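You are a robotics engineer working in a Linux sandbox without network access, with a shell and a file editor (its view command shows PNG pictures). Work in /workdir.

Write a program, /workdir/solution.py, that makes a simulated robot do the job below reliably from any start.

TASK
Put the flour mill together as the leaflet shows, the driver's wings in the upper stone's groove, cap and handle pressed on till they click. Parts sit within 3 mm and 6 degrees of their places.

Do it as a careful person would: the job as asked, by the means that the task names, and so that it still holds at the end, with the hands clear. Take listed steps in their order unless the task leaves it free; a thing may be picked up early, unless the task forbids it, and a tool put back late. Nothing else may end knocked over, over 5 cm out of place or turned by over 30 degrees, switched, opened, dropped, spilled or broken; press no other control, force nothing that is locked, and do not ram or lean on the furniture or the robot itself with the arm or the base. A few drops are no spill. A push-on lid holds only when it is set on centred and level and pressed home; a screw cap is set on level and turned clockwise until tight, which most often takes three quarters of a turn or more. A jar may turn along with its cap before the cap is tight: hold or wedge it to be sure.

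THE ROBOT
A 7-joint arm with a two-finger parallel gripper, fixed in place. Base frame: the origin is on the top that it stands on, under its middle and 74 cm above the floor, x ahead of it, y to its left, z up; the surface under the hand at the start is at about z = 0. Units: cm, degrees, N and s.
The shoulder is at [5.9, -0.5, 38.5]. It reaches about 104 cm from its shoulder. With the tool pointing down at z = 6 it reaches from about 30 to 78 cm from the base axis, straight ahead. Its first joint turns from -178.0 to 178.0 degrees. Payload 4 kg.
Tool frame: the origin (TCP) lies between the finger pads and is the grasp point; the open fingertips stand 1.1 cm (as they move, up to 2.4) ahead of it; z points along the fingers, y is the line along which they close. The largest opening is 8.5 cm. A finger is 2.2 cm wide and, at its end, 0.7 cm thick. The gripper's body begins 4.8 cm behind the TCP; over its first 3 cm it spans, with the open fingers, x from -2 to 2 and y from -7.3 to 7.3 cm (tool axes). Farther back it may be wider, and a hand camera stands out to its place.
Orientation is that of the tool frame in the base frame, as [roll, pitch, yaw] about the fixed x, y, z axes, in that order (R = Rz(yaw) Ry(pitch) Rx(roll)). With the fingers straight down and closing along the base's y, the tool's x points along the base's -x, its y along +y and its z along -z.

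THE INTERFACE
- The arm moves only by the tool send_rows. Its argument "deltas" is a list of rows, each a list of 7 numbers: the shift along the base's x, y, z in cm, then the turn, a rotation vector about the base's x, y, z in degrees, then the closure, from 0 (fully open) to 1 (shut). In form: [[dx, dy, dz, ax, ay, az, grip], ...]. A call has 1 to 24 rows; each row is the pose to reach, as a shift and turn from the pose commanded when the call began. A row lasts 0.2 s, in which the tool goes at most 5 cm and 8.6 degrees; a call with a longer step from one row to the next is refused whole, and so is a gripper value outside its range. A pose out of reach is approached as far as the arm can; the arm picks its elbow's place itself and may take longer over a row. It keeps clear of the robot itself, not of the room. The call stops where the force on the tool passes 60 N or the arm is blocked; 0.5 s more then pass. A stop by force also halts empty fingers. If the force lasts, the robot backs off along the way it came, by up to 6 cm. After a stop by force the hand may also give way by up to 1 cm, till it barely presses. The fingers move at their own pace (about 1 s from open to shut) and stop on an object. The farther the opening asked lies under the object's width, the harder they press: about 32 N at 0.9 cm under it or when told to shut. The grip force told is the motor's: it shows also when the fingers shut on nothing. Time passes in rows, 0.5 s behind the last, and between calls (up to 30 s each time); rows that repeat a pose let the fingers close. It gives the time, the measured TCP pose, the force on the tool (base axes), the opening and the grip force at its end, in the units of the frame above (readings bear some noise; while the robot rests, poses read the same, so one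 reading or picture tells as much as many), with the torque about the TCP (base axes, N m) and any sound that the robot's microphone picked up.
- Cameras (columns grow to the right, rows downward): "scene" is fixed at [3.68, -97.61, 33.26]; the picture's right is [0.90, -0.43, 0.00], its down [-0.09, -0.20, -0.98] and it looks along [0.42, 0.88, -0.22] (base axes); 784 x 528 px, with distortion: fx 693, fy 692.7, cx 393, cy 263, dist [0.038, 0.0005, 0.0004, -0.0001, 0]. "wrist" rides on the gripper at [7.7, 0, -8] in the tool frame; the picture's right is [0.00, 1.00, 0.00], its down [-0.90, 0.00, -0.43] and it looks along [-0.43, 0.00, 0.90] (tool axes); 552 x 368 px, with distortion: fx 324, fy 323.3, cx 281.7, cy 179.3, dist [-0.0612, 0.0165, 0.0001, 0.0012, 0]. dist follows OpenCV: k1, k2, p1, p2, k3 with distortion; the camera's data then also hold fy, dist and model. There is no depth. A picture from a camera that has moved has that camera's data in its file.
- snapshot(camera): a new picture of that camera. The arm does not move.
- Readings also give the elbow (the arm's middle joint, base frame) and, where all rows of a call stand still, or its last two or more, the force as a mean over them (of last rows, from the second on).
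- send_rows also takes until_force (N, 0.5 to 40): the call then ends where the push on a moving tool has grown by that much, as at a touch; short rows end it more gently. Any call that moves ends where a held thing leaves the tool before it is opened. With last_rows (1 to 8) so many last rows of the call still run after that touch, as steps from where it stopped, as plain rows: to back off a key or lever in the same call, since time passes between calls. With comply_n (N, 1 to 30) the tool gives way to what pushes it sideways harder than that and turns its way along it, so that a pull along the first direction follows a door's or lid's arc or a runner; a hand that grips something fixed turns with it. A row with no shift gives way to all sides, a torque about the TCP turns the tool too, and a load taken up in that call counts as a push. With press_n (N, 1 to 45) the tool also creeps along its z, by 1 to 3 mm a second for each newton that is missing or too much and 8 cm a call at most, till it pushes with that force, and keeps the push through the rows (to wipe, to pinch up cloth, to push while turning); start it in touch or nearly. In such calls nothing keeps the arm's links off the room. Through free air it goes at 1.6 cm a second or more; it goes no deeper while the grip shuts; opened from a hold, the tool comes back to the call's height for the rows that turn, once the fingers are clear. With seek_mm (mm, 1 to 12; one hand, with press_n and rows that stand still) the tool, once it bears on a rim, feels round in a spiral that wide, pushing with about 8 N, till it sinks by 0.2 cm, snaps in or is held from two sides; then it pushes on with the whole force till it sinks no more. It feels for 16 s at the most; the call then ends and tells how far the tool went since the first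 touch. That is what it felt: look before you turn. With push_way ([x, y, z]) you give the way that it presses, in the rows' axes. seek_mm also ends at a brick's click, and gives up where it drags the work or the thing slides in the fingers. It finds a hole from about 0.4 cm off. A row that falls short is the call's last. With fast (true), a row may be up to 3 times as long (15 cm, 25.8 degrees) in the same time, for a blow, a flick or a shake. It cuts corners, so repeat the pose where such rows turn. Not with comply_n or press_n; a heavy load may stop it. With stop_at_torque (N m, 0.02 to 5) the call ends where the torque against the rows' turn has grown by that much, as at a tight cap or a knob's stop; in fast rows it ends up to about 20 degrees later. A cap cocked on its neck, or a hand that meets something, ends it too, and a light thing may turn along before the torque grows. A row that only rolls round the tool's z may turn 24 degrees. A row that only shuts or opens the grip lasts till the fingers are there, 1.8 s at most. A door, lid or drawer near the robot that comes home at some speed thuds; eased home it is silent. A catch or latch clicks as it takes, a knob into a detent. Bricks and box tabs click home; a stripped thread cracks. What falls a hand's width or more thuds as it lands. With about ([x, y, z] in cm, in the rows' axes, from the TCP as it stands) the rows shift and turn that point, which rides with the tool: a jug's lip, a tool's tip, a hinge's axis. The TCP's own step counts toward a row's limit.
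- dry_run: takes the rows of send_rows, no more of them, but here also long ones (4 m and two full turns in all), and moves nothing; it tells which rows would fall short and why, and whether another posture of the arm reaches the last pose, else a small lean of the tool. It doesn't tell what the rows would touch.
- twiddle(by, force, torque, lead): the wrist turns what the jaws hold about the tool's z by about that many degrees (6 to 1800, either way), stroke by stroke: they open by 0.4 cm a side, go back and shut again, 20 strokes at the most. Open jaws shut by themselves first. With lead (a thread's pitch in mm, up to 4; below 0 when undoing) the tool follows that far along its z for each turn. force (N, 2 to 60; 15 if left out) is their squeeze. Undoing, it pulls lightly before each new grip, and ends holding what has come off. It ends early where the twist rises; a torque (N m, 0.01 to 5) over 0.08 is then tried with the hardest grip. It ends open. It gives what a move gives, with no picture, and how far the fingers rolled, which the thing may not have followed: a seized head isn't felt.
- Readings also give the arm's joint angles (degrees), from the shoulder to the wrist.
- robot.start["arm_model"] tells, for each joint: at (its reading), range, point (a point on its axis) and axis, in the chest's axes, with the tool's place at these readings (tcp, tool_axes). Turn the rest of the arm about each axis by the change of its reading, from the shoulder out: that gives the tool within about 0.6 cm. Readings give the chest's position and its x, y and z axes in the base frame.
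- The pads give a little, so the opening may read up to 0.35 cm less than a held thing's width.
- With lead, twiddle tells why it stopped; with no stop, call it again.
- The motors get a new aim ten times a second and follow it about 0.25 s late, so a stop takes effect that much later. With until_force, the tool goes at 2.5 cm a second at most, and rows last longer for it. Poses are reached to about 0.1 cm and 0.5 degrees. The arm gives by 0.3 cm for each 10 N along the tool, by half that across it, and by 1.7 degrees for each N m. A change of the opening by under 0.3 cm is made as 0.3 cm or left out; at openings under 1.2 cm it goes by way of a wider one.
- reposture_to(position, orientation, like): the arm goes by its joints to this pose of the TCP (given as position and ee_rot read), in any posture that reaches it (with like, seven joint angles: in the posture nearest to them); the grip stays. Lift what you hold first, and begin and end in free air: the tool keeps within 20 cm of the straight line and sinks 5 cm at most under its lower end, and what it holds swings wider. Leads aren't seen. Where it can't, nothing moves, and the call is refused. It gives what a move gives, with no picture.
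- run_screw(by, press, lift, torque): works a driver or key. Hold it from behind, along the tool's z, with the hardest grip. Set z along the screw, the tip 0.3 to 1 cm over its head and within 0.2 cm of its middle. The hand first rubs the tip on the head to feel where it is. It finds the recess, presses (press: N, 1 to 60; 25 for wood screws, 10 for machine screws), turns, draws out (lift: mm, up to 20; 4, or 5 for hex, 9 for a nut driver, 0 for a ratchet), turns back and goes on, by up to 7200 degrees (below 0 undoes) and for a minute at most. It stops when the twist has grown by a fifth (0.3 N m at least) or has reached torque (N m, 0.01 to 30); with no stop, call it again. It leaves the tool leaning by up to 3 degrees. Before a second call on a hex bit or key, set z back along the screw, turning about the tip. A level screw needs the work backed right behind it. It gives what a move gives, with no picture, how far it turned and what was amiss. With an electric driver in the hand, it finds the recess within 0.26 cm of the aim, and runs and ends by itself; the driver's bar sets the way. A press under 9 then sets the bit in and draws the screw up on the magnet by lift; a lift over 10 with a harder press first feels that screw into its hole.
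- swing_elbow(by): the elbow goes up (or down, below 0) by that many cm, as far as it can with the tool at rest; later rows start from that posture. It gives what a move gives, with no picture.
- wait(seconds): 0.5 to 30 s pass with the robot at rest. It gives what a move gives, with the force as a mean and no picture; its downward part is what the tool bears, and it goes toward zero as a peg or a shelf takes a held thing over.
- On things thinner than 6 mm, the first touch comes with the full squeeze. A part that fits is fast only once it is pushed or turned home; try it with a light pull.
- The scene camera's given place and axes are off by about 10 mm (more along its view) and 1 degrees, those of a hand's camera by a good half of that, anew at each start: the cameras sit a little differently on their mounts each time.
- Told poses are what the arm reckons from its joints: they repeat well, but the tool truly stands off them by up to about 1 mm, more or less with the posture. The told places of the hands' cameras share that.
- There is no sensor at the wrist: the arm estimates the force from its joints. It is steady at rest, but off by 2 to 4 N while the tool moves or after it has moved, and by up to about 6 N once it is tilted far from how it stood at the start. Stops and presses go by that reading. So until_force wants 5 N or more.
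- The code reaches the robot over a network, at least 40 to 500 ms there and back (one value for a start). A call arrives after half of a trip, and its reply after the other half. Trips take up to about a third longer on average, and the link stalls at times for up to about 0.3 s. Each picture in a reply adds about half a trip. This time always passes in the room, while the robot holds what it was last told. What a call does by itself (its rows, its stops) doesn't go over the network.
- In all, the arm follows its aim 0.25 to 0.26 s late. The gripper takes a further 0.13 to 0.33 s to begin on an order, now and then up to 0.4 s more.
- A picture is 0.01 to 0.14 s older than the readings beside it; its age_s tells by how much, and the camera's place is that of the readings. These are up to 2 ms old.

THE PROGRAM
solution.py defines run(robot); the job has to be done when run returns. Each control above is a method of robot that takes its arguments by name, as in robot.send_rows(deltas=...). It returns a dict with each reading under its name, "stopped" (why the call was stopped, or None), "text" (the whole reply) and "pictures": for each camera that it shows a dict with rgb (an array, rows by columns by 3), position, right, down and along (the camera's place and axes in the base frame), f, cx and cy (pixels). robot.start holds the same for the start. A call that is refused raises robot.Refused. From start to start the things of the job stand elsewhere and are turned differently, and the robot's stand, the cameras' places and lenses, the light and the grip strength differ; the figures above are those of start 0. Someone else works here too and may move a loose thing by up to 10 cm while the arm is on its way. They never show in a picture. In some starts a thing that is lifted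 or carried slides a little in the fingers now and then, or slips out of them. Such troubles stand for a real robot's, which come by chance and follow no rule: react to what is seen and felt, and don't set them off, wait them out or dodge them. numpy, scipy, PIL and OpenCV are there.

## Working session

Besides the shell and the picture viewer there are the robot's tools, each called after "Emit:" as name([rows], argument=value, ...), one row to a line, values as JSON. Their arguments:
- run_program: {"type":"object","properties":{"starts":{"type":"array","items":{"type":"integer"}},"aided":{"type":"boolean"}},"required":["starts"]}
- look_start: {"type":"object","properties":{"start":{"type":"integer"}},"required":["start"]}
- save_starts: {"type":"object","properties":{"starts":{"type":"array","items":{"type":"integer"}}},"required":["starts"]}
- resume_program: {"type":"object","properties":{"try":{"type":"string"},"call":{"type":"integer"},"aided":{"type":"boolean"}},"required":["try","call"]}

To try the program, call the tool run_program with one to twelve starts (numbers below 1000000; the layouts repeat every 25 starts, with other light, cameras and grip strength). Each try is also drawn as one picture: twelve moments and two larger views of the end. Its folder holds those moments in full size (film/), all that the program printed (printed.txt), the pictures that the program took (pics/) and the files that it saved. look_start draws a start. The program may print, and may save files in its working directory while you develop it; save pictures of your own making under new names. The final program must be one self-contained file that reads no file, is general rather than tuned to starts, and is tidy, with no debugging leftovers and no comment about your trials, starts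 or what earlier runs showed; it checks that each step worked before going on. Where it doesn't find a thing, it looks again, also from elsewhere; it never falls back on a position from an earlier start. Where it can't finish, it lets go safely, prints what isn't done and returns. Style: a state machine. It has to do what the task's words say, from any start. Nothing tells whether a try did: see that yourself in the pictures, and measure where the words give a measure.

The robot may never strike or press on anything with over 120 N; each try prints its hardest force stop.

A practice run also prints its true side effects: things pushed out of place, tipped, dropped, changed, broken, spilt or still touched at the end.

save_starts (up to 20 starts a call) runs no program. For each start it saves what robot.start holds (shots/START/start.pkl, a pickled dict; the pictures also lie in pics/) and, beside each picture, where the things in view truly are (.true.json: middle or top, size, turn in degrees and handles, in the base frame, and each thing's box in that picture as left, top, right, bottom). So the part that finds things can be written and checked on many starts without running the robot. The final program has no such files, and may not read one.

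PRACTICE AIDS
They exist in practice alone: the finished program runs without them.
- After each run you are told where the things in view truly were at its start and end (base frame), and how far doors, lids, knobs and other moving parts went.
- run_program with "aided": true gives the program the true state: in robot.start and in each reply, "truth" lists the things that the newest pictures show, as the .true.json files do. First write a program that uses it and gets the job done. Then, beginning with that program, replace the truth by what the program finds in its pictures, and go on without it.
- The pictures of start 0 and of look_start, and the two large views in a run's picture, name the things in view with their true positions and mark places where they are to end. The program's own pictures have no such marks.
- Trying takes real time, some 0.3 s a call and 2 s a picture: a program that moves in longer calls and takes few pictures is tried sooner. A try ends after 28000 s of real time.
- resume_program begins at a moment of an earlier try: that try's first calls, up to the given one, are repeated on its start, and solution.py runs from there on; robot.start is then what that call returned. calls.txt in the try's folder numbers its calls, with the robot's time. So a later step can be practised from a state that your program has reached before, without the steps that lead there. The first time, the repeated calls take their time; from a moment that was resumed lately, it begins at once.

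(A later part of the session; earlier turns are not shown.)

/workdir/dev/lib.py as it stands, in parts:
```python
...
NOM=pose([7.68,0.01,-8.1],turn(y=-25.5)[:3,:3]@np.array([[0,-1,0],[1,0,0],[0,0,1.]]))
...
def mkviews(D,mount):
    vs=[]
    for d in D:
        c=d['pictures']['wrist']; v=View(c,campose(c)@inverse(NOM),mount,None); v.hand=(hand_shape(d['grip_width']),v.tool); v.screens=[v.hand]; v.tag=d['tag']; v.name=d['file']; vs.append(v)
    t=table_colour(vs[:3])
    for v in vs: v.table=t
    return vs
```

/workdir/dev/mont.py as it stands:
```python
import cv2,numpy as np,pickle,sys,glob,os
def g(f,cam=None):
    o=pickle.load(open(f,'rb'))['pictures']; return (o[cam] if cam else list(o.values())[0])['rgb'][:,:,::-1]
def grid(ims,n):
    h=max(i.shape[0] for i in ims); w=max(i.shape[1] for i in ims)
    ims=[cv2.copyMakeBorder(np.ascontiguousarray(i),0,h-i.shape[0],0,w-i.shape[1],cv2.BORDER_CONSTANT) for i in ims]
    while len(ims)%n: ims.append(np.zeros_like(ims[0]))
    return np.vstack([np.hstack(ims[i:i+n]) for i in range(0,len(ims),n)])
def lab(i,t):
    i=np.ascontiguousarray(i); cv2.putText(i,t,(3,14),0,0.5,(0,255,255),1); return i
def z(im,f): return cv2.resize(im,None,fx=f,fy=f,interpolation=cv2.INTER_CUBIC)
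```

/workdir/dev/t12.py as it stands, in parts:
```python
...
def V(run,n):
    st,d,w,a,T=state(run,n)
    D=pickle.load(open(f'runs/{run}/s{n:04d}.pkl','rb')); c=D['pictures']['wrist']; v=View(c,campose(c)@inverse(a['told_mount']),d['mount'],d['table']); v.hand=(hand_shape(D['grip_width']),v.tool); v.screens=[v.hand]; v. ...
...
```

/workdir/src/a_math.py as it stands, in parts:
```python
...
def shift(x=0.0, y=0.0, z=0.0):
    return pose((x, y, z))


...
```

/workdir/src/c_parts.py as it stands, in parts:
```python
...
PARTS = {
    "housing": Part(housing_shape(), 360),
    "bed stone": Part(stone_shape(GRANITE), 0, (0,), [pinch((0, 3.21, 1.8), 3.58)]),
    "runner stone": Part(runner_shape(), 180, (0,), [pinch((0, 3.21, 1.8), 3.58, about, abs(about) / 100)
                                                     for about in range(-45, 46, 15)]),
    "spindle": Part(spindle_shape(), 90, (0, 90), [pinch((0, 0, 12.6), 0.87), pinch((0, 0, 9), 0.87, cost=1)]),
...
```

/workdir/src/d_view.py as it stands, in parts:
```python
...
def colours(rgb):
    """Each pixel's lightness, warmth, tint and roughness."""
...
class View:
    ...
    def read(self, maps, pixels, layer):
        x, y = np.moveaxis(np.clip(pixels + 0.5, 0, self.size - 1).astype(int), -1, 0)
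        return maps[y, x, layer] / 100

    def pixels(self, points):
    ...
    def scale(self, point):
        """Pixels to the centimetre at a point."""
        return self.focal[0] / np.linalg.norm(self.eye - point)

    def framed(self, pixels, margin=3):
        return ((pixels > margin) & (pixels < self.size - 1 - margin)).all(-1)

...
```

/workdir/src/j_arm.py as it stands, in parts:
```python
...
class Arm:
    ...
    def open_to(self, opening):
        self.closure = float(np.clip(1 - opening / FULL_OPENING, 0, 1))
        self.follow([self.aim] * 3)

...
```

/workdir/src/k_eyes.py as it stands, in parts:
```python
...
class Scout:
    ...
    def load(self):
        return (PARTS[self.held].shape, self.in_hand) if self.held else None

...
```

```bash
cd /workdir && cat src/n_job.py dev/rec.py dev/build.sh dev/lg.sh dev/ov.py dev/sub.py dev/lib.py dev/t12.py
```

```text
# ----------------------------------------------------------------------------
# The job, as a state machine
# ----------------------------------------------------------------------------

# seat: the part's pose in the mill's frame. entry: how far above the seat it first meets anything.
# guide: the part that it has to line up with there. bed: the part that it lines up with in the end.
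Step = namedtuple("Step", "name seat entry guide bed")
SPINDLE_FOOT = 4.0
SPINDLE_TIP = SPINDLE_FOOT + SPINDLE_LENGTH


def threaded(name, height, guide, bed):
    return Step(name, shift(z=height), SPINDLE_TIP - height, guide, bed)


STEPS = [
    Step("bed stone", shift(z=DECK), BUSH_TOP - DECK, "housing", "housing"),
    Step("runner stone", shift(z=DECK + STONE), 0.0, "housing", "housing"),
    Step("spindle", shift(z=SPINDLE_FOOT), DECK + 2 * STONE - SPINDLE_FOOT, "housing", "housing"),
    threaded("driver", 9.8, "spindle", "runner stone"),
    threaded("spring", 12.2, "spindle", "driver"),
    threaded("hoop", DECK, "housing", "housing"),
    threaded("hopper", 11.0, "hoop", "hoop"),
    threaded("bar", 14.9, "spindle", "hopper"),
    threaded("crank", 16.6, "spindle", "bar"),
    threaded("cap", 18.2, "spindle", "spindle"),
    Step("handle", shift(PIN_AT, 0, 17.4), PIN_TOP - 0.8, "crank", "crank"),
    Step("drawer", shift(0, FRONT, SILL), 0.0, "housing", "housing"),
]
HOVER, SLIDE = 1.3, 2.0
TOUCH, SEATED, HOOP_DROP = 7.0, 0.35, 1.2
MOST_SETBACKS, MOST_PECKS = 4, 10
DEV = True


class Job(Scout):
    """Each state is a method that does one thing, checks it, and names the next state."""

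    def __init__(self, robot):
        super().__init__(robot)
        self.done = []
        self.setbacks = 0
        self.shunned = []
        self.grip = self.source = self.target = None
        self.parking = False
        self.turned, self.drop = np.eye(4), 0.0

    @property
    def step(self):
        return STEPS[len(self.done)]

    @property
    def entry(self):
        return 0.0 if self.parking else self.step.entry

    def run(self, state="start"):
        while state != "end":
            dbg("==", state, self.step.name if len(self.done) < len(STEPS) else ""); checkpoint(self, state)  #dbg
            try:
                state = getattr(self, state)()
            except (Setback, self.arm.robot.Refused) as setback:
                dbg("!! setback", state, setback)  #dbg
                self.setbacks += 1
                state = "recover" if self.setbacks <= MOST_SETBACKS else "give_up"

    def mill_frame(self, name):
        """The mill's frame as a seated part has it: moved to that part's axis at its top, and turned with it."""
        housing, part = self.world.at["housing"], PARTS[name]
        local = inverse(housing) @ self.world.at[name]
        top = apply(local, (0, 0, part.shape.corners[:, 2].max()))
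        return housing @ shift(*top[:2]) @ turn(z=wrap(heading(local[:3, 0]), part.period) if part.period else 0)

    def track(self, height):
        """The pose of the part on its way down, at a height over its seat."""
        if self.parking:
            return raised(self.target.at, height)
        step = self.step
        high = step.entry - 1.9
        low = max(high - 1.5, 0.3 * high)
        share = np.interp(height, (low, high), (0, 1)) if high > 0 else 1
        frame = between(self.mill_frame(step.bed), self.mill_frame(step.guide), share)
        return raised(frame @ step.seat @ self.turned, height)

    def height(self):
        """How far the held part is over its seat."""
        return (self.arm.tool @ self.in_hand)[2, 3] - self.track(0)[2, 3]

    def on_mill(self, at):
        """Whether a part at this pose is over the place where it belongs."""
        seat = self.world.at["housing"] @ self.step.seat
        return np.linalg.norm(at[:2, 3] - seat[:2, 3]) < 2.5 and at[2, 3] > seat[2, 3] - 1.5

    def holding(self):
        return abs(self.arm.opening - self.grip.width) < max(0.25, 0.15 * self.grip.width)

    def must_hold(self):
        if not self.holding():
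            raise Setback("it is not in the fingers")

    def start(self):
        self.survey()
        return "locate"

    def locate(self):
        if len(self.done) >= LIMIT: return "end"  #dbg
        name = self.step.name
        self.passed_over = ("housing", *self.done)
        if not (name in self.world.at and self.measure(name) or self.find(name)):
            raise Setback("it is not to be seen")
        return "plan"

    def plan(self):
        name = self.step.name
        seat = self.world.at["housing"] @ self.step.seat
        self.drop = HOOP_DROP if name == "hoop" and not self.on_mill(self.world.at[name]) else 0.0
        move = plan_move(self.world, name, raised(seat, self.drop), self.step.entry + HOVER, self.shunned)
        if move is None:
            raise Setback("no grip will do")
        self.grip, self.source, self.target, self.parking = move
        self.turned = inverse(raised(seat, self.drop)) @ self.target.at
        dbg("plan", self.grip.cost, self.grip.tool[:3, 3], self.source.cost, stance(self.source.tool), self.source.opening, self.target.cost, stance(self.target.tool), self.target.opening, self.parking)  #dbg
        return "pick"

    def pick(self):
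        name, arm, grip = self.step.name, self.arm, self.grip
        shape, at = PARTS[name].shape, self.source.at
        up = way_up(self.source.tool)
        clear = self.entry + HOVER + SLIDE - (at[2, 3] - self.track(0)[2, 3]) if self.on_mill(at) else 0.0
        self.go(within_reach(pose(up * max(5.0, clear)) @ self.source.tool))
        arm.open_to(self.source.opening)
        views = self.screened([self.snap()], name)
        at = fit(shape, at, views, leeway((0.1, 0.1, 0.04), (0.3, 0.3, 1)), (3, 2, 1.5, 1, 1))[0]
        moves = lattice(2.0, 0.2)
        scores = likeness(shape, at, views, moves)
        dbg("before pick", likeness(shape, at, views), scores.max(), change(self.source.at, at)); show("pick", views, shape, at)  #dbg
        if scores[np.linalg.norm(moves, axis=1) < 0.3].max() < max(0.22, scores.max() - 0.08):
            raise Setback("it has moved")
        tool = at @ grip.tool
        if not (arm.line(pose(up * 3) @ tool, 1.0, until_force=12) and arm.line(tool, 0.3, until_force=9)):
            if apart(arm.tool, tool) > 0.45:
                self.shunned.append(grip)
                raise Setback("the fingers met something")
        arm.open_to(0)
        off = apply(inverse(arm.tool), tool[:3, 3])
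        dbg("gripped", arm.opening, grip.width, off)  #dbg
        if not self.holding():
            self.shunned.append(grip)
            raise Setback("the fingers did not close on it")
        self.held, self.in_hand = name, shift(off[0], 0, off[2]) @ inverse(grip.tool)
        arm.move_by(up * max(6.0, clear), 0.6)
        self.must_hold()
        return "carry"

    def see_held(self, earlier=()):
        """Finds how the part sits between the pads, from a new picture and earlier ones. Gives the picture."""
        part, view = PARTS[self.held], self.snap()
        self.must_hold()
        views = [each.taken_from(view.tool) for each in earlier] + self.screened([view], self.held)
        score, at = find_held(part, view.tool @ self.in_hand, self.grip, views)
        dbg("held", score, change(view.tool @ self.in_hand @ pose(self.grip.centre), at @ pose(self.grip.centre)), err(self.held, at)); show("held", views[-1:], part.shape, at)  #dbg
        self.in_hand = inverse(view.tool) @ at
        return view

    def see_guide(self, views):
        """Sets the place of the guide right, by the pictures that also show the held part."""
        name, world = self.step.guide, self.world
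        shape, before = PARTS[name].shape, world.at[name]
        if name == "spindle":
            self.see_spindle(views, 0.3)
        else:
            belief = leeway((0.08, 0.08, 0.02), (0.05, 0.05, 0.3))
            world.at[name] = fit(shape, before, self.screened(views, name), belief, (3, 2, 1.5, 1, 1))[0]
        dbg("guide", likeness(shape, world.at[name], views), change(before @ shift(z=shape.corners[:, 2].max()), world.at[name] @ shift(z=shape.corners[:, 2].max())), err(name, world.at[name])); show("guide", views[-1:], shape, world.at[name])  #dbg

    def see_spindle(self, views, lean):
        """Finds how the seated spindle leans and is turned."""
        shape, at = PARTS["spindle"].shape, self.world.at["spindle"]
        views, belief = self.screened(views, "spindle"), leeway((0.02, 0.02, 0.03), (lean, lean, 3 * lean))
        starts = [nudged(at, np.r_[0, 0, 0, step]) for step in lattice(1.5 * lean, 1.0)]
        fits = [fit(shape, start, views, belief, (3, 2, 1.5, 1, 1), STILL[0], at)[0] for start in starts]
        self.world.at["spindle"] = max(fits, key=lambda at: likeness(shape, at, views)[0])

    def carry(self):
        self.go(within_reach(self.track(self.entry + HOVER + SLIDE) @ inverse(self.in_hand)), 3.0)
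        return "align"

    def align(self):
        views = [self.see_held()]
        for _ in range(3):
            self.arm.line(self.track(self.entry + HOVER) @ inverse(self.in_hand), 0.5)
            before = self.in_hand
            views = [views[-1], self.see_held(views[-1:])]
            if apart(before, self.in_hand) < 0.3:
                break
        if not self.parking:
            self.see_guide(views)
        self.arm.line(self.track(self.entry + 0.7) @ inverse(self.in_hand), 0.3, until_force=TOUCH)
        return "insert"

    def descend(self, down_to, aside):
        """Lowers the held part along its track, a little aside of it, till it touches. False if it did."""
        start = self.height()
        heights = np.linspace(start, down_to, 2 + int(abs(start - down_to) / 0.14))[1:]
        fading = np.clip((heights + 1) / start, 0, 1) if start > 1 else np.ones(len(heights))
        poses = [nudged(self.track(height), aside * share) for height, share in zip(heights, fading)]
        free = self.arm.follow([at @ inverse(self.in_hand) for at in poses], until_force=TOUCH)
        dbg("  descend", free, self.height(), aside, self.arm.force, self.arm.clicks)  #dbg
        self.must_hold()
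        return free

    def insert(self):
        """Lowers the part to its seat. Where it catches, lifts it a hair and tries again beside that place."""
        aside, pecks, caught = np.zeros(6), 0, math.inf
        for _ in range(MOST_PECKS):
            if self.descend(self.drop or -1.0, aside) or self.height() < self.drop + SEATED:
                return "release"
            if self.height() < caught - 0.4:
                pecks = 0
            if pecks % 8 == 0:
                self.see_held()
                if self.height() < self.drop + SEATED or self.parking:
                    return "release"
            caught, pecks = self.height(), pecks + 1
            spread = (0.13 if caught > self.entry - 0.5 else 0.06) * math.sqrt(pecks)
            aside = np.r_[apply(turn(z=137.5 * pecks), (spread, 0, 0)), 0, 0, (0, 1, -1)[pecks % 3] * min(pecks / 2, 5)]
            self.arm.move_by((0, 0, 0.35), 0.35)
            self.arm.line(nudged(self.track(caught + 0.35), aside) @ inverse(self.in_hand), 0.3)
        raise Setback("it does not go in")

    def let_go(self):
        arm, name = self.arm, self.held
        self.world.at[name] = arm.tool @ self.in_hand
        arm.open_to(self.target.opening)
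        self.held = None
        arm.move_by(way_up(arm.tool) * max(5.0, self.entry + 1.0), 0.8)
        arm.open_to(FULL_OPENING)

    def release(self):
        self.let_go()
        return "locate" if self.parking else "check"

    def check(self):
        """Looks whether the part sits in its place."""
        name, world = self.step.name, self.world
        shape, left_at = PARTS[name].shape, world.at[name]
        world.at[name] = seat = self.track(0)
        centre = apply(seat, shape.middle)
        if "spindle" in self.done + [name] and name != "drawer":
            centre = (centre + apply(world.at["spindle"], (0, 0, SPINDLE_LENGTH))) / 2
        views = self.screened(self.look(centre, 22, 38, 3, name), name)
        guesses = []
        for height in np.arange(0, self.entry + 1, 0.4):
            moves = lattice(0.6, 0.15)
            scores = likeness(shape, self.track(height), views, moves, 0.1)
            guesses.append((scores.max(), pose(moves[scores.argmax()]) @ self.track(height)))
        starts = [left_at, seat] + [at for _, at in sorted(guesses, key=lambda guess: -guess[0])[:2]]
        fits = [fit(shape, at, views, leeway(0.3, 3), (3, 2, 2, 1.5, 1.5, 1, 1))[0] for at in starts]
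        score, at = max(((likeness(shape, at, views)[0], at) for at in fits), key=lambda guess: guess[0])
        world.at[name] = at
        if "spindle" in self.done + [name]:
            self.see_spindle(views, 1.0)
            dbg("spindle", change(np.eye(4), inverse(world.at["housing"]) @ world.at["spindle"]), err("spindle", world.at["spindle"]))  #dbg
        dbg("check", score, self.misfit(self.step), err(name, at)); show("check", views, shape, at, [(PARTS["spindle"].shape, world.at["spindle"])])  #dbg
        if score < FOUND - 0.08:
            world.at[name] = left_at
            raise Setback("it is not on the mill")
        if not self.sits(self.step):
            self.setbacks += 1
            return "plan" if self.setbacks <= MOST_SETBACKS else "give_up"
        self.done.append(name)
        self.setbacks, self.shunned = 0, []
        world.pile = DECK + STONE * min(len(self.done), 2)
        return "locate"

    def misfit(self, step):
        """How far a part's middle is beside and above its place, and how far the part is tipped and turned."""
        part = PARTS[step.name]
        local = inverse(self.world.at["housing"] @ step.seat) @ self.world.at[step.name]
        off = apply(local, part.shape.middle) - part.shape.middle
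        turned = wrap(heading(local[:3, 0]), part.period) if part.period else 0.0
        return np.array([math.hypot(*off[:2]), off[2], angle(local[:3, 2], Z), turned])

    def sits(self, step):
        return DEV or (np.abs(self.misfit(step)) < (0.25, 0.28, 5, 5)).all()

    def recover(self):
        """Gets the hand clear after a setback, and goes on from what it has or has not in its fingers."""
        arm, name = self.arm, self.step.name
        if self.held and self.holding():
            arm.move_by(Z * np.clip(self.entry + HOVER + SLIDE - self.height(), 2, 16), 0.6, until_force=15)
            return "carry"
        fell_on_mill = False
        if self.held:
            at = arm.tool @ self.in_hand
            fell_on_mill, self.held = self.on_mill(at), None
            self.world.at[name] = raised(at, self.world.ledge(at[None, :3, 3])[0] - at[2, 3])
        if arm.opening < FULL_OPENING - 0.5:
            arm.open_to(max(arm.opening, min(self.grip.width + 0.8, FULL_OPENING)))
            arm.move_by(way_up(arm.tool) * 6, 0.8, until_force=15)
            arm.open_to(FULL_OPENING)
        return "check" if fell_on_mill else "locate"

    def give_up(self):
        print("Not done:", ", ".join(step.name for step in STEPS[len(self.done):]))
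        return "end"


def run(robot):
    robot = REC[0] = Rec(robot)  #dbg
    if RESUME: return resume(robot)  #dbg
    Job(robot).run()

import pickle, time, os
TN={'housing':'flour mill housing','bed stone':'bed stone','runner stone':'runner stone','hoop':'wooden hoop','hopper':'hopper','driver':'winged driver','bar':'bearing bar','crank':'mill crank','cap':'spindle cap','handle':'crank handle','spring':'short spring','spindle':'spindle','drawer':'flour drawer','leaflet':'flour mill leaflet','board1':'hopper board','board2':'millstone board'}
class Rec:
    """dev proxy: logs calls, keeps pictures with readings"""
    def __init__(s,robot,n=0):
        s._r=robot; s.start=robot.start; s.Refused=robot.Refused; s.n=n; s.last=robot.start; s.log=open('log.txt','w'); s.tag=''; s.truth={t['name']:t for t in robot.start.get('truth',None) or []}; s.pic=None
    def __getattr__(s,name):
        f=getattr(s._r,name)
        def call(**kw):
            o=f(**kw); s.n+=1
            for t in o.get('truth',[]) or []: s.truth[t['name']]=t
            if name=='snapshot':
                d={k:v for k,v in s.last.items() if k not in('pictures','truth','text')}; d['pictures']=o['pictures']; d['truth']=o.get('truth'); d['tag']=s.tag
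                pickle.dump(d,open(f's{s.n:04d}.pkl','wb')); s.pic=s.n
                s.log.write(f'  [{s.n}] snap\n')
            elif name!='dry_run':
                s.last=o; extra=[l for l in o['text'].split('\n') if l.split(':')[0] not in ('t','position','ee_rot','contact_force','wrist_torque','grip_width','grasp_force','joint angles','elbow','chest position','chest axes',"joints allow a turn about the tool's z of")]
                kk=' '.join(f"{k}={np.round(v,2).tolist()}" if k!='deltas' else f"{len(v)}x{np.round(v[-1],2).tolist()}".replace(' ','') for k,v in kw.items())
                s.log.write(f"  [{s.n}] {name if name!='send_rows' else ''} {kk} p={o['position']} F={o['contact_force']} w={o['grip_width']} q={[round(a) for a in o['joint angles']]} {o['stopped'] or ''} {extra or ''}\n".replace(', ',','))
            s.log.flush()
            return o
        return call
REC=[None]; VERBOSE=False
np.set_printoptions(precision=2,suppress=True,linewidth=200)
def dbg(*a):
    t=' '.join(str(np.round(x,2)) if isinstance(x,(np.ndarray,float,np.floating)) else str(x) for x in a)
    if REC[0]: REC[0].log.write(t+'\n'); REC[0].log.flush()
    elif VERBOSE: print(t)
def err(n,at):
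    if at is None: return 'none'
    c=apply(at,PARTS[n].shape.middle); s=f"at {c.round(2)} yaw {heading(at[:3,0]):.1f} tilt {angle(at[:3,2],Z):.1f}"
    T=REC[0].truth if REC[0] else {}
    ts=[T[TN[k]] for k in ([n] if n!='board' else ['board1','board2']) if TN[k] in T]
    if ts:
        t=min(ts,key=lambda t:np.linalg.norm(c-t['centre'])); d=c-t['centre']; p=PARTS[n].period
        if n=='board': d[2]=0
        s+=f" ERR {d.round(2)} y{wrap(heading(at[:3,0])-t['yaw'],p) if p else 0:.1f} t{angle(at[:3,2],Z)-t['tilt']:.0f}"+(' ***' if np.linalg.norm(d)>0.6 else '')
    return s
def draw(v,items,f=1.0,crop=None,size=330):
    im=np.clip(v.rgb[:,:,::-1],0,255).astype(np.uint8); P=[v.pixels(outline(sh,at,v,4)[0]) for sh,at in items]
    if crop is not None:
        px=np.clip(v.pixels(apply(items[crop][1],items[crop][0].corners)),0,v.size); lo=px.min(0);hi=px.max(0); c=(lo+hi)/2; h=min(max(hi-lo)/2+20,260); s=size/(2*h)
        M=np.array([[s,0,size/2-s*c[0]],[0,s,size/2-s*c[1]]]); im=cv2.warpAffine(im,M,(size,size),flags=cv2.INTER_CUBIC)
    else:
        M=np.array([[f,0,(f-1)/2],[0,f,(f-1)/2]]); im=np.ascontiguousarray(cv2.resize(im,None,fx=f,fy=f,interpolation=cv2.INTER_CUBIC))
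    for i,px in enumerate(P):
        for p in px@M[:,:2].T+M[:,2]: cv2.circle(im,tuple(np.round(p*16).astype(int)),11,[(0,255,0),(255,0,255),(255,255,0),(255,0,0)][i%4],-1,cv2.LINE_AA,4)
    return im
def show(tag,views,shape,at,more=()):
    if not REC[0] or at is None: return
    for k,v in enumerate(views):
        im=draw(v,[(shape,at),*more],crop=0,size=400); cv2.putText(im,f'{REC[0].n} {tag}',(3,14),0,0.5,(0,255,255),1); cv2.imwrite(f'o{REC[0].n:04d}_{tag.replace(" ","_")}_{k}.jpg',im)
def checkpoint(job,state):
    d={k:v for k,v in job.__dict__.items() if k not in('arm','world')}
    for k,v in d.items():
        if isinstance(v,tuple) and hasattr(v,'_fields'): d[k]=('NT',type(v).__name__,tuple(v))
    d['shunned']=[]
    w={k:v for k,v in job.world.__dict__.items() if k!='shapes'}; a={k:v for k,v in job.arm.__dict__.items() if k!='robot'}
    pickle.dump((state,d,w,a,REC[0].truth),open(f'ck{REC[0].n:04d}.pkl','wb'))
def resume(robot):
    state,d,w,a,T=pickle.load(open(f'/workdir/runs/{RESUME[0]}/ck{RESUME[1]:04d}.pkl','rb')); robot.n=RESUME[1]; robot.truth={**T,**robot.truth}
    job=Job(robot); job.world.__dict__.update(w); job.arm.__dict__.update(a); job.arm.robot=robot
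    for k,v in d.items(): setattr(job,k,globals()[v[1]](*v[2]) if isinstance(v,tuple) and len(v)==3 and v[0]=='NT' else v)
    if 'experiment' in globals(): return experiment(job,state)
    job.run(RESUME[2] if len(RESUME)>2 else state)
#!/bin/bash
# usage: build.sh LIMIT [RESUME-tuple] [extra file]
cd /workdir
{ cat src/[a-z]_*.py dev/rec.py; echo "LIMIT=${1:-99}"; echo "RESUME=${2:-None}"; [ -n "$3" ] && cat "$3"; } > solution.py
python -c "exec(open('solution.py').read())" && echo built
#!/bin/bash
# usage: lg.sh RUN [pattern-from] : short log
f=$(ls -d /workdir/runs/$1*|head -1)/log.txt
sed -n "/${2:-.}/,\$p" $f | grep -v '^  \[' | grep -v '^go' | grep -v '^== \(carry\|align\|release\|check\|pick\|plan\)' | sed 's/  */ /g; s/\[ /[/g; s/ \]/]/g' | cut -c1-170
import sys,glob,cv2
from mont import grid
run=sys.argv[1]; pats=sys.argv[2].split(','); n=int(sys.argv[3]) if len(sys.argv)>3 else 5; lo=int(sys.argv[4]) if len(sys.argv)>4 else 0; hi=int(sys.argv[5]) if len(sys.argv)>5 else 9999
fs=[f for f in sorted(glob.glob(f'/workdir/runs/{run}/o*.jpg')) if any(p in f.split('/')[-1] for p in pats) and lo<=int(f.split('/')[-1][1:5])<=hi]
cv2.imwrite('/workdir/tmp/m.png',grid([cv2.resize(cv2.imread(f),(330,330),interpolation=cv2.INTER_AREA) if n>4 else cv2.imread(f) for f in fs[:20]],n))
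def sub(p,*pairs):
    p='/workdir/src/'+p; s=open(p).read()
    for a,b in zip(pairs[::2],pairs[1::2]):
        assert a in s,(p,a); s=s.replace(a,b)
    open(p,'w').write(s)
def cut(p,a,b,new):
    p='/workdir/src/'+p; s=open(p).read(); i=s.index(a); j=s.index(b,i+1) if b else len(s)
    open(p,'w').write(s[:i]+new+s[j:])
import glob,pickle,os,sys,json,time
for _f in sorted(glob.glob('/workdir/src/[a-m]_*.py')): exec(compile(open(_f).read(),_f,'exec'))
exec(open('/workdir/dev/rec.py').read()); VERBOSE=True
from mont import grid,lab,z as zoom
NOM=pose([7.68,0.01,-8.1],turn(y=-25.5)[:3,:3]@np.array([[0,-1,0],[1,0,0],[0,0,1.]]))
def tool_of(r): return pose(r['position'],Rotation.from_euler('xyz',r['ee_rot'],degrees=True).as_matrix())
def campose(c): return pose(c['position'],np.c_[c['right'],c['down'],c['along']])
TN={'housing':'flour mill housing','bed stone':'bed stone','runner stone':'runner stone','hoop':'wooden hoop','hopper':'hopper','driver':'winged driver','bar':'bearing bar','crank':'mill crank','cap':'spindle cap','handle':'crank handle','spring':'short spring','spindle':'spindle','drawer':'flour drawer','leaflet':'flour mill leaflet','board1':'hopper board','board2':'millstone board'}
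SURVEY=[0,1,2,3,4,6,7,8,9,11]
def load(run):
    out=[];T={}
    for f in sorted(glob.glob(f'/workdir/runs/{run}/s0*.pkl')):
        d=pickle.load(open(f,'rb')); d['file']=os.path.basename(f)[:-4]; out.append(d)
        for t in d.get('truth') or []: T[t['name']]=t
    return out,T
SHAPES={k:p.shape for k,p in PARTS.items()}
HAND=hand_shape(8.52)
def mkviews(D,mount):
    vs=[]
    for d in D:
        c=d['pictures']['wrist']; v=View(c,campose(c)@inverse(NOM),mount,None); v.hand=(hand_shape(d['grip_width']),v.tool); v.screens=[v.hand]; v.tag=d['tag']; v.name=d['file']; vs.append(v)
    t=table_colour(vs[:3])
    for v in vs: v.table=t
    return vs
import sys; sys.path.insert(0,'dev')
exec(open('dev/lib.py').read())
class R: pass
def state(run,n):
    ck=max(int(f[-8:-4]) for f in glob.glob(f'runs/{run}/ck*') if int(f[-8:-4])<n)
    return pickle.load(open(f'runs/{run}/ck{ck:04d}.pkl','rb'))
def V(run,n):
    st,d,w,a,T=state(run,n)
    D=pickle.load(open(f'runs/{run}/s{n:04d}.pkl','rb')); c=D['pictures']['wrist']; v=View(c,campose(c)@inverse(a['told_mount']),d['mount'],d['table']); v.hand=(hand_shape(D['grip_width']),v.tool); v.screens=[v.hand]; v.truth={t['name']:t for t in D.get('truth') or []}; return v
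def terr(name,at,v):
    t=v.truth.get(TN[name]); c=apply(at,PARTS[name].shape.middle)
    return 'no truth' if not t else f"{(c-t['centre']).round(2)} y{wrap(heading(at[:,0])-t['yaw'],PARTS[name].period or 1):.1f} tilt {angle(at[:3,2],Z):.1f}/{t['tilt']}"
if __name__=='__main__':
    ims=[]
    for run,ns in (('011_start0',(98,104)),('011_start0',(143,149)),('011_start0',(149,)),('013_start2',(101,)),('013_start2',(144,)),('013_start2',(183,))):
        st,d,w,a,T=state(run,ns[-1]); name=d['held']; grip=Grip(*d['grip'][2]); vs=[V(run,n) for n in ns]; last=vs[-1]
        vs=[v.taken_from(last.tool) for v in vs]; at0=last.tool@inverse(grip.tool); t=time.time()
        sc,at=find_held(PARTS[name],at0,grip,vs); print(run,name,round(sc,2),terr(name,at0,last),'->',terr(name,at,last),round(time.time()-t,1))
        ims.append(draw(vs[-1],[(PARTS[name].shape,at)],crop=0,size=500))
    cv2.imwrite('tmp/m.png',grid(ims,3))
```

View /workdir/start0/pics/000_scene.png

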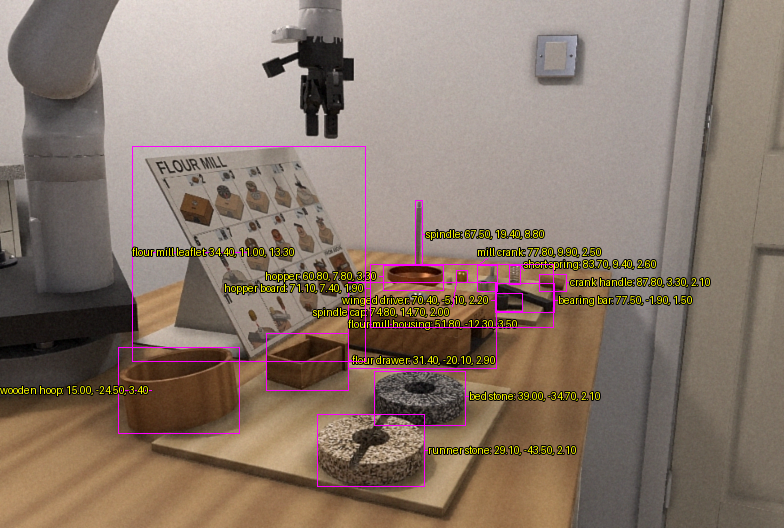

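```bash
cd /workdir && dev/lg.sh 017 | tail -50; ls runs/017_start2 | head -80; ls tmp
```

```text
== locate spring
measure spring 0.55 at [78.22 6.01 2.68] yaw -6.1 tilt 0.0 ERR [0.12 0.01 0.08] y0.0 t0
plan 0.2 [-0.14 0. 3.5] 0.06 [4.86 72.42 4.59 -9.45 -3.26 109.05] 4.06 1.52 [-13.01 48.02 15.81 -9.76 2.13 77.7] 4.06 False
before pick [0.5] 0.5 [-0.02 -0.03 -0. -0.01 -0.02 -0.]
gripped 2.08 2.06 [0.03 0.06 0.03]
!! setback carry stopped on the way: stopped in row 11: the held thing left the tool; the commanded pose is now the measured one
== recover spring
== locate spring
measure spring 0.11 at [63.48 -6.78 1.63] yaw 138.2 tilt 111.4 ERR [-5.92 -8.58 -0.37] y0.0 t21 ***
seek spring 0.35 at [69.47 1.8 1.91] yaw -14.9 tilt 90.4 ERR [0.07 -0. -0.09] y0.0 t0
measure spring 0.31 at [69.4 1.75 2.11] yaw 165.0 tilt 93.4 ERR [0. -0.05 0.11] y0.0 t3
seek spring 0.27 at [78.6 -21.26 0.82] yaw -38.5 tilt 98.3 ERR [9.2 -23.06 -1.18] y0.0 t8 ***
measure spring 0.28 at [80.57 -20.19 1.27] yaw 44.8 tilt 73.3 ERR [11.17 -21.99 -0.73] y0.0 t-17 ***
seek spring 0.29 at [83.97 -15.76 0.89] yaw 140.3 tilt 84.7 ERR [14.57 -17.56 -1.11] y0.0 t-5 ***
measure spring 0.23 at [84.64 -15.81 1.37] yaw -0.4 tilt 0.0 ERR [15.24 -17.61 -0.63] y0.0 t-90 ***
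seek spring 0.29 at [51.43 66.51 0.52] yaw -47.0 tilt 93.1 ERR [-17.97 64.71 -1.48] y0.0 t3 ***
measure spring 0.23 at [49.27 66.89 1.02] yaw -43.8 tilt 92.8 ERR [-20.13 65.09 -0.98] y0.0 t3 ***
seek spring 0.28 at [28.61 44.48 1.08] yaw -133.8 tilt 68.5 ERR [-40.79 42.68 -0.92] y0.0 t-22 ***
measure spring 0.23 at [28.08 45.45 1.2] yaw -134.0 tilt 100.8 ERR [-41.32 43.65 -0.8] y0.0 t11 ***
seek spring 0.26 at [40.8 55.65 0.71] yaw 140.0 tilt 95.9 ERR [-28.6 53.85 -1.29] y0.0 t6 ***
!! setback locate it is not to be seen
== recover spring
== locate spring
seek spring 0.32 at [69.46 1.84 1.98] yaw -17.4 tilt 91.5 ERR [0.06 0.04 -0.02] y0.0 t2
measure spring 0.27 at [69.48 1.82 2.02] yaw -17.9 tilt 89.0 ERR [0.08 0.02 0.02] y0.0 t-1
seek spring 0.26 at [40.86 55.6 0.81] yaw 140.7 tilt 98.7 ERR [-28.54 53.8 -1.19] y0.0 t9 ***
!! setback locate it is not to be seen
== recover spring
== locate spring
seek spring 0.31 at [41.08 55.96 0.65] yaw 133.6 tilt 89.0 ERR [-28.32 54.16 -1.35] y0.0 t-1 ***
measure spring 0.21 at [40.42 56.68 0.56] yaw -136.3 tilt 79.2 ERR [-28.98 54.88 -1.44] y0.0 t-11 ***
seek spring 0.3 at [69.46 1.83 1.96] yaw -15.4 tilt 88.6 ERR [0.06 0.03 -0.04] y0.0 t-1
measure spring 0.31 at [69.43 1.8 2.11] yaw 162.9 tilt 93.3 ERR [0.03 -0. 0.11] y0.0 t3
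seek spring 0.27 at [47.05 63.04 0.91] yaw 36.5 tilt 99.8 ERR [-22.35 61.24 -1.09] y0.0 t10 ***
measure spring 0.24 at [47.63 63.32 1.43] yaw 45.9 tilt 110.8 ERR [-21.77 61.52 -0.57] y0.0 t21 ***
!! setback locate it is not to be seen
== recover spring
== locate spring
seek spring 0.32 at [50.73 -48.66 1.09] yaw -38.6 tilt 96.3 ERR [-18.67 -50.46 -0.91] y0.0 t6 ***
measure spring 0.2 at [51.24 -50.68 1.01] yaw -48.9 tilt 99.4 ERR [-18.16 -52.48 -0.99] y0.0 t9 ***
seek spring 0.31 at [41.01 56.2 0.58] yaw 120.5 tilt 92.1 ERR [-28.39 54.4 -1.42] y0.0 t2 ***
measure spring 0.26 at [40.85 58.04 1.36] yaw -137.3 tilt 98.7 ERR [-28.55 56.24 -0.64] y0.0 t9 ***
seek spring 0.28 at [47.11 63.08 0.93] yaw 38.8 tilt 101.4 ERR [-22.29 61.28 -1.07] y0.0 t11 ***
measure spring 0.29 at [47.6 63.5 1.06] yaw -138.2 tilt 69.6 ERR [-21.8 61.7 -0.94] y0.0 t-20 ***
!! setback locate it is not to be seen
== give_up spring
calls.txt
ck0272.pkl
ck0282.pkl
ck0290.pkl
ck0291.pkl
ck0294.pkl
ck0403.pkl
ck0454.pkl
ck0528.pkl
ck0601.pkl
film
film.png
log.txt
o0282_measure_spring_0.jpg
o0282_measure_spring_1.jpg
o0282_measure_spring_2.jpg
o0286_pick_0.jpg
o0305_measure_spring_0.jpg
o0305_measure_spring_1.jpg
o0305_measure_spring_2.jpg
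o0326_measure_spring_0.jpg
o0326_measure_spring_1.jpg
o0326_measure_spring_2.jpg
o0336_measure_spring_0.jpg
o0336_measure_spring_1.jpg
o0336_measure_spring_2.jpg
o0346_measure_spring_0.jpg
o0346_measure_spring_1.jpg
o0346_measure_spring_2.jpg
o0392_measure_spring_0.jpg
o0392_measure_spring_1.jpg
o0392_measure_spring_2.jpg
o0403_measure_spring_0.jpg
o0403_measure_spring_1.jpg
o0403_measure_spring_2.jpg
o0454_measure_spring_0.jpg
o0454_measure_spring_1.jpg
o0454_measure_spring_2.jpg
o0504_measure_spring_0.jpg
o0504_measure_spring_1.jpg
o0504_measure_spring_2.jpg
o0517_measure_spring_0.jpg
o0517_measure_spring_1.jpg
o0517_measure_spring_2.jpg
o0528_measure_spring_0.jpg
o0528_measure_spring_1.jpg
o0528_measure_spring_2.jpg
o0579_measure_spring_0.jpg
o0579_measure_spring_1.jpg
o0579_measure_spring_2.jpg
o0591_measure_spring_0.jpg
o0591_measure_spring_1.jpg
o0591_measure_spring_2.jpg
o0601_measure_spring_0.jpg
o0601_measure_spring_1.jpg
o0601_measure_spring_2.jpg
pics
printed.txt
s0275.pkl
s0279.pkl
s0282.pkl
s0286.pkl
s0297.pkl
s0301.pkl
s0305.pkl
s0308.pkl
s0312.pkl
s0316.pkl
s0319.pkl
s0323.pkl
s0326.pkl
s0329.pkl
s0333.pkl
s0336.pkl
s0339.pkl
s0343.pkl
s0346.pkl
s0350.pkl
s0353.pkl
s0356.pkl
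a.py
cal.pkl
fit5.pkl
g.png
m.png
m2.png
stats.pkl
sv0.png
sv1.png
world.pkl
```

```bash
cd /workdir && python dev/ov.py 017_start2 measure 5 280 460 && grep -n "snap\|^measure\|^seek" runs/017_start2/log.txt | head -40 | cut -c1-120
```

```text
5:  [275] snap
10:  [279] snap
14:  [282] snap
15:measure spring 0.55 at [78.22  6.01  2.68] yaw -6.1 tilt 0.0 ERR [0.12 0.01 0.08] y0.0 t0
23:  [286] snap
42:  [297] snap
47:  [301] snap
52:  [305] snap
53:measure spring 0.11 at [63.48 -6.78  1.63] yaw 138.2 tilt 111.4 ERR [-5.92 -8.58 -0.37] y0.0 t21 ***
57:  [308] snap
62:  [312] snap
67:  [316] snap
68:seek spring 0.35 at [69.47  1.8   1.91] yaw -14.9 tilt 90.4 ERR [ 0.07 -0.   -0.09] y0.0 t0
72:  [319] snap
77:  [323] snap
81:  [326] snap
82:measure spring 0.31 at [69.4   1.75  2.11] yaw 165.0 tilt 93.4 ERR [ 0.   -0.05  0.11] y0.0 t3
83:seek spring 0.27 at [ 78.6  -21.26   0.82] yaw -38.5 tilt 98.3 ERR [  9.2  -23.06  -1.18] y0.0 t8 ***
87:  [329] snap
92:  [333] snap
96:  [336] snap
97:measure spring 0.28 at [ 80.57 -20.19   1.27] yaw 44.8 tilt 73.3 ERR [ 11.17 -21.99  -0.73] y0.0 t-17 ***
98:seek spring 0.29 at [ 83.97 -15.76   0.89] yaw 140.3 tilt 84.7 ERR [ 14.57 -17.56  -1.11] y0.0 t-5 ***
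102:  [339] snap
107:  [343] snap
111:  [346] snap
112:measure spring 0.23 at [ 84.64 -15.81   1.37] yaw -0.4 tilt 0.0 ERR [ 15.24 -17.61  -0.63] y0.0 t-90 ***
117:  [350] snap
121:  [353] snap
125:  [356] snap
129:  [359] snap
133:  [362] snap
137:  [365] snap
141:  [368] snap
145:  [371] snap
149:  [374] snap
155:  [379] snap
159:  [382] snap
160:seek spring 0.29 at [51.43 66.51  0.52] yaw -47.0 tilt 93.1 ERR [-17.97  64.71  -1.48] y0.0 t3 ***
164:  [385] snap
```

View /workdir/tmp/m.png

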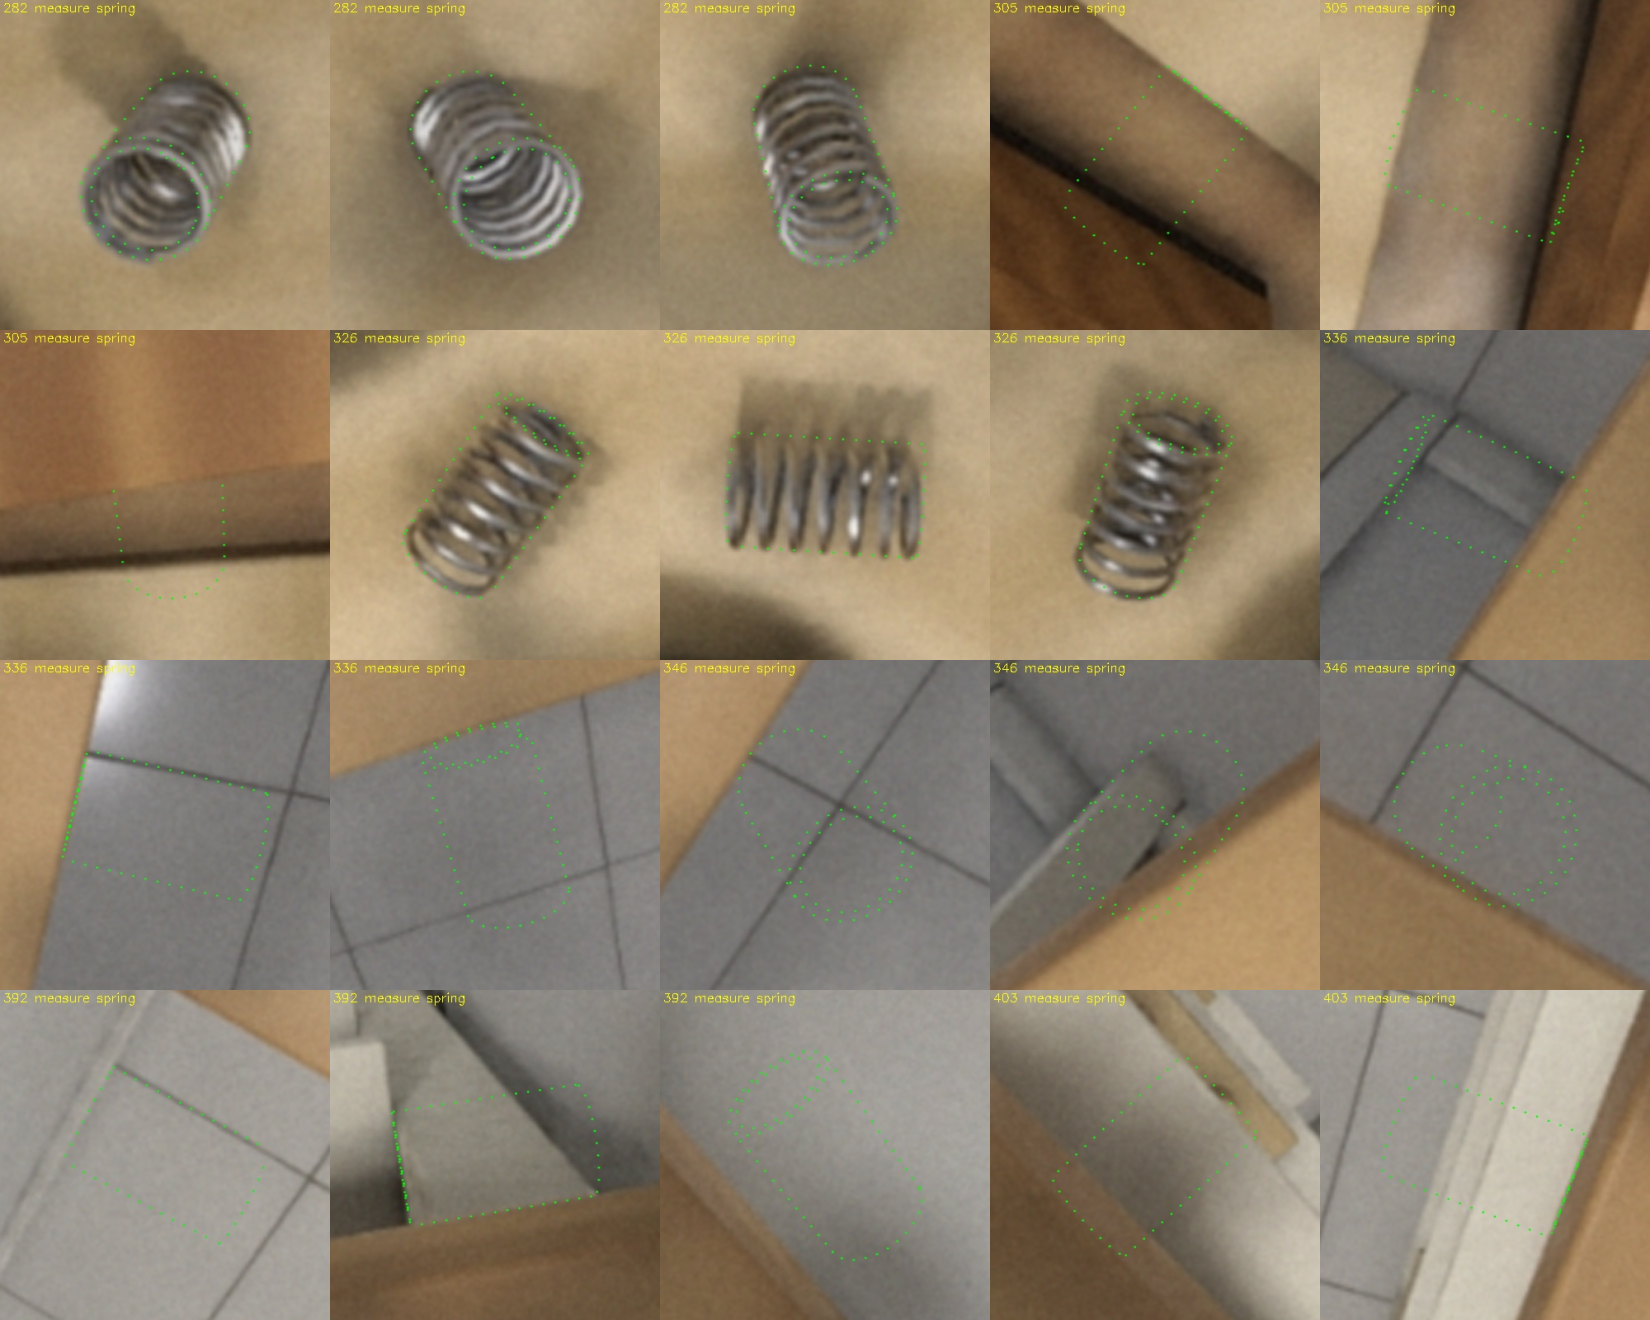

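```bash
cd /workdir && cat > dev/t13.py <<'EOF'
exec(open('dev/t12.py').read().split("if __name__")[0])
sh=PARTS['spring'].shape
def truthpose(name,t):
    return None
ims=[]
for run,ns in (('017_start2',(275,279,308,312,316,319,323,326)),):
    for n in ns:
        v=V(run,n); t=v.truth.get('short spring')
        if not t: continue
        c=np.array(t['centre']); px=v.pixels(c); f=colours(v.rgb)-v.table; s=v.scale(c)
        r=int(0.8*s); x,y=px.astype(int); patch=f[y-r:y+r,x-r:x+r].reshape(-1,4)
        print(n,round(s,1),np.percentile(patch,[10,50,90],axis=0).T.round(2).tolist())
for run in ('009_start0','009_start1','009_start3','009_start4','009_start6','009_start7','009_start8','009_start9','009_start11'):
    D,T=load(run); vs=mkviews(D,NOM@shift(z=1.3)); t=T['short spring']; c=np.array(t['centre']); k=0
    for v in vs:
        px=v.pixels(c); s=v.scale(c)
        if v.open_to(c[None])[0] and v.framed(px,30):
            f=colours(v.rgb)-v.table; r=int(0.8*s); x,y=px.astype(int); patch=f[y-r:y+r,x-r:x+r].reshape(-1,4)
            if k<2:
                print(run,t['tilt'],round(s,1),np.percentile(patch,[10,50,90],axis=0).T.round(2).tolist())
                ims.append(np.hstack([cv2.resize(np.clip(v.rgb[y-30:y+30,x-30:x+30,::-1],0,255).astype(np.uint8),(180,180)),cv2.resize(cv2.cvtColor(np.clip((f[y-30:y+30,x-30:x+30,3]+5.5)*70,0,255).astype(np.uint8),cv2.COLOR_GRAY2BGR),(180,180))]))
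            k+=1
cv2.imwrite('tmp/m.png',grid(ims,4))
EOF
python dev/t13.py
```

```text
275 18.1 [[-0.49, -0.25, 0.05], [-0.45, -0.39, -0.3], [0.05, 0.09, 0.11], [-3.74, -2.91, -2.4]]
279 17.7 [[-0.42, -0.19, -0.04], [-0.51, -0.43, -0.35], [0.08, 0.11, 0.14], [-3.49, -2.96, -2.3]]
308 7.7 [[-0.41, -0.25, -0.07], [-0.42, -0.36, -0.17], [0.02, 0.08, 0.1], [-3.36, -3.03, -2.54]]
312 8.7 [[-0.2, -0.11, -0.02], [-0.35, -0.27, -0.17], [0.01, 0.06, 0.09], [-3.96, -3.79, -3.16]]
316 8.7 [[-0.25, -0.17, -0.06], [-0.35, -0.25, -0.11], [-0.01, 0.06, 0.08], [-3.93, -3.16, -2.68]]
319 17.9 [[-0.42, -0.24, 0.04], [-0.43, -0.26, -0.13], [0.01, 0.06, 0.11], [-3.48, -2.86, -2.44]]
323 17.8 [[-0.42, -0.22, 0.03], [-0.42, -0.3, -0.16], [0.0, 0.06, 0.1], [-3.64, -2.94, -2.55]]
326 17.9 [[-0.6, -0.38, -0.16], [-0.47, -0.36, -0.17], [0.02, 0.09, 0.12], [-3.32, -2.68, -2.16]]
009_start0 0 5.5 [[-0.61, -0.36, -0.19], [-0.46, -0.34, -0.27], [0.06, 0.08, 0.11], [-3.26, -2.78, -2.54]]
009_start0 0 7.5 [[-0.39, -0.23, -0.11], [-0.42, -0.36, -0.29], [0.06, 0.1, 0.11], [-3.37, -3.24, -2.88]]
009_start1 0 5.7 [[-0.54, -0.03, 0.16], [-0.51, -0.27, -0.16], [-0.0, 0.06, 0.16], [-4.01, -3.04, -2.21]]
009_start1 0 5.1 [[-0.08, 0.14, 0.17], [-0.37, -0.25, -0.2], [0.02, 0.03, 0.08], [-4.58, -3.97, -3.28]]
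009_start3 0 5.8 [[-0.83, -0.11, 0.07], [-0.38, -0.32, -0.21], [0.03, 0.06, 0.08], [-3.59, -2.37, -1.77]]
009_start3 0 7.8 [[-0.51, -0.24, 0.01], [-0.41, -0.29, -0.22], [0.04, 0.07, 0.09], [-2.72, -2.42, -2.17]]
009_start4 0 5.7 [[-0.61, -0.33, -0.06], [-0.45, -0.4, -0.32], [0.07, 0.09, 0.11], [-3.09, -2.58, -2.3]]
009_start4 0 7.3 [[-0.24, -0.19, -0.13], [-0.35, -0.32, -0.22], [0.04, 0.08, 0.09], [-4.0, -3.75, -3.55]]
009_start6 0 5.5 [[-0.52, -0.29, -0.0], [-0.47, -0.42, -0.32], [0.06, 0.1, 0.12], [-3.31, -2.86, -2.17]]
009_start6 0 7.4 [[-0.19, -0.09, 0.0], [-0.41, -0.33, -0.27], [0.04, 0.07, 0.12], [-3.5, -3.23, -2.96]]
009_start7 0 5.5 [[-0.66, -0.29, -0.04], [-0.45, -0.36, -0.27], [0.07, 0.09, 0.11], [-2.91, -2.55, -2.26]]
009_start7 0 7.5 [[-0.47, -0.3, -0.16], [-0.46, -0.38, -0.27], [0.07, 0.11, 0.14], [-3.12, -2.8, -2.67]]
009_start8 0 5.8 [[-0.45, -0.18, 0.36], [-0.42, -0.35, -0.22], [0.03, 0.08, 0.1], [-2.93, -2.61, -2.27]]
009_start8 0 7.7 [[-0.45, -0.32, -0.13], [-0.45, -0.37, -0.24], [0.04, 0.1, 0.14], [-3.84, -2.98, -2.51]]
009_start9 0 5.7 [[-0.45, -0.16, 0.16], [-0.45, -0.38, -0.32], [0.07, 0.09, 0.12], [-3.37, -2.91, -2.47]]
009_start9 0 8.3 [[-0.29, -0.18, -0.07], [-0.51, -0.39, -0.25], [0.05, 0.1, 0.15], [-4.57, -3.65, -3.1]]
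009_start11 0 5.8 [[-0.67, -0.29, -0.03], [-0.42, -0.31, -0.26], [0.03, 0.06, 0.09], [-3.21, -2.84, -2.38]]
009_start11 0 5.2 [[-0.38, -0.22, 0.09], [-0.53, -0.45, -0.4], [0.08, 0.1, 0.12], [-2.85, -2.6, -2.25]]
```

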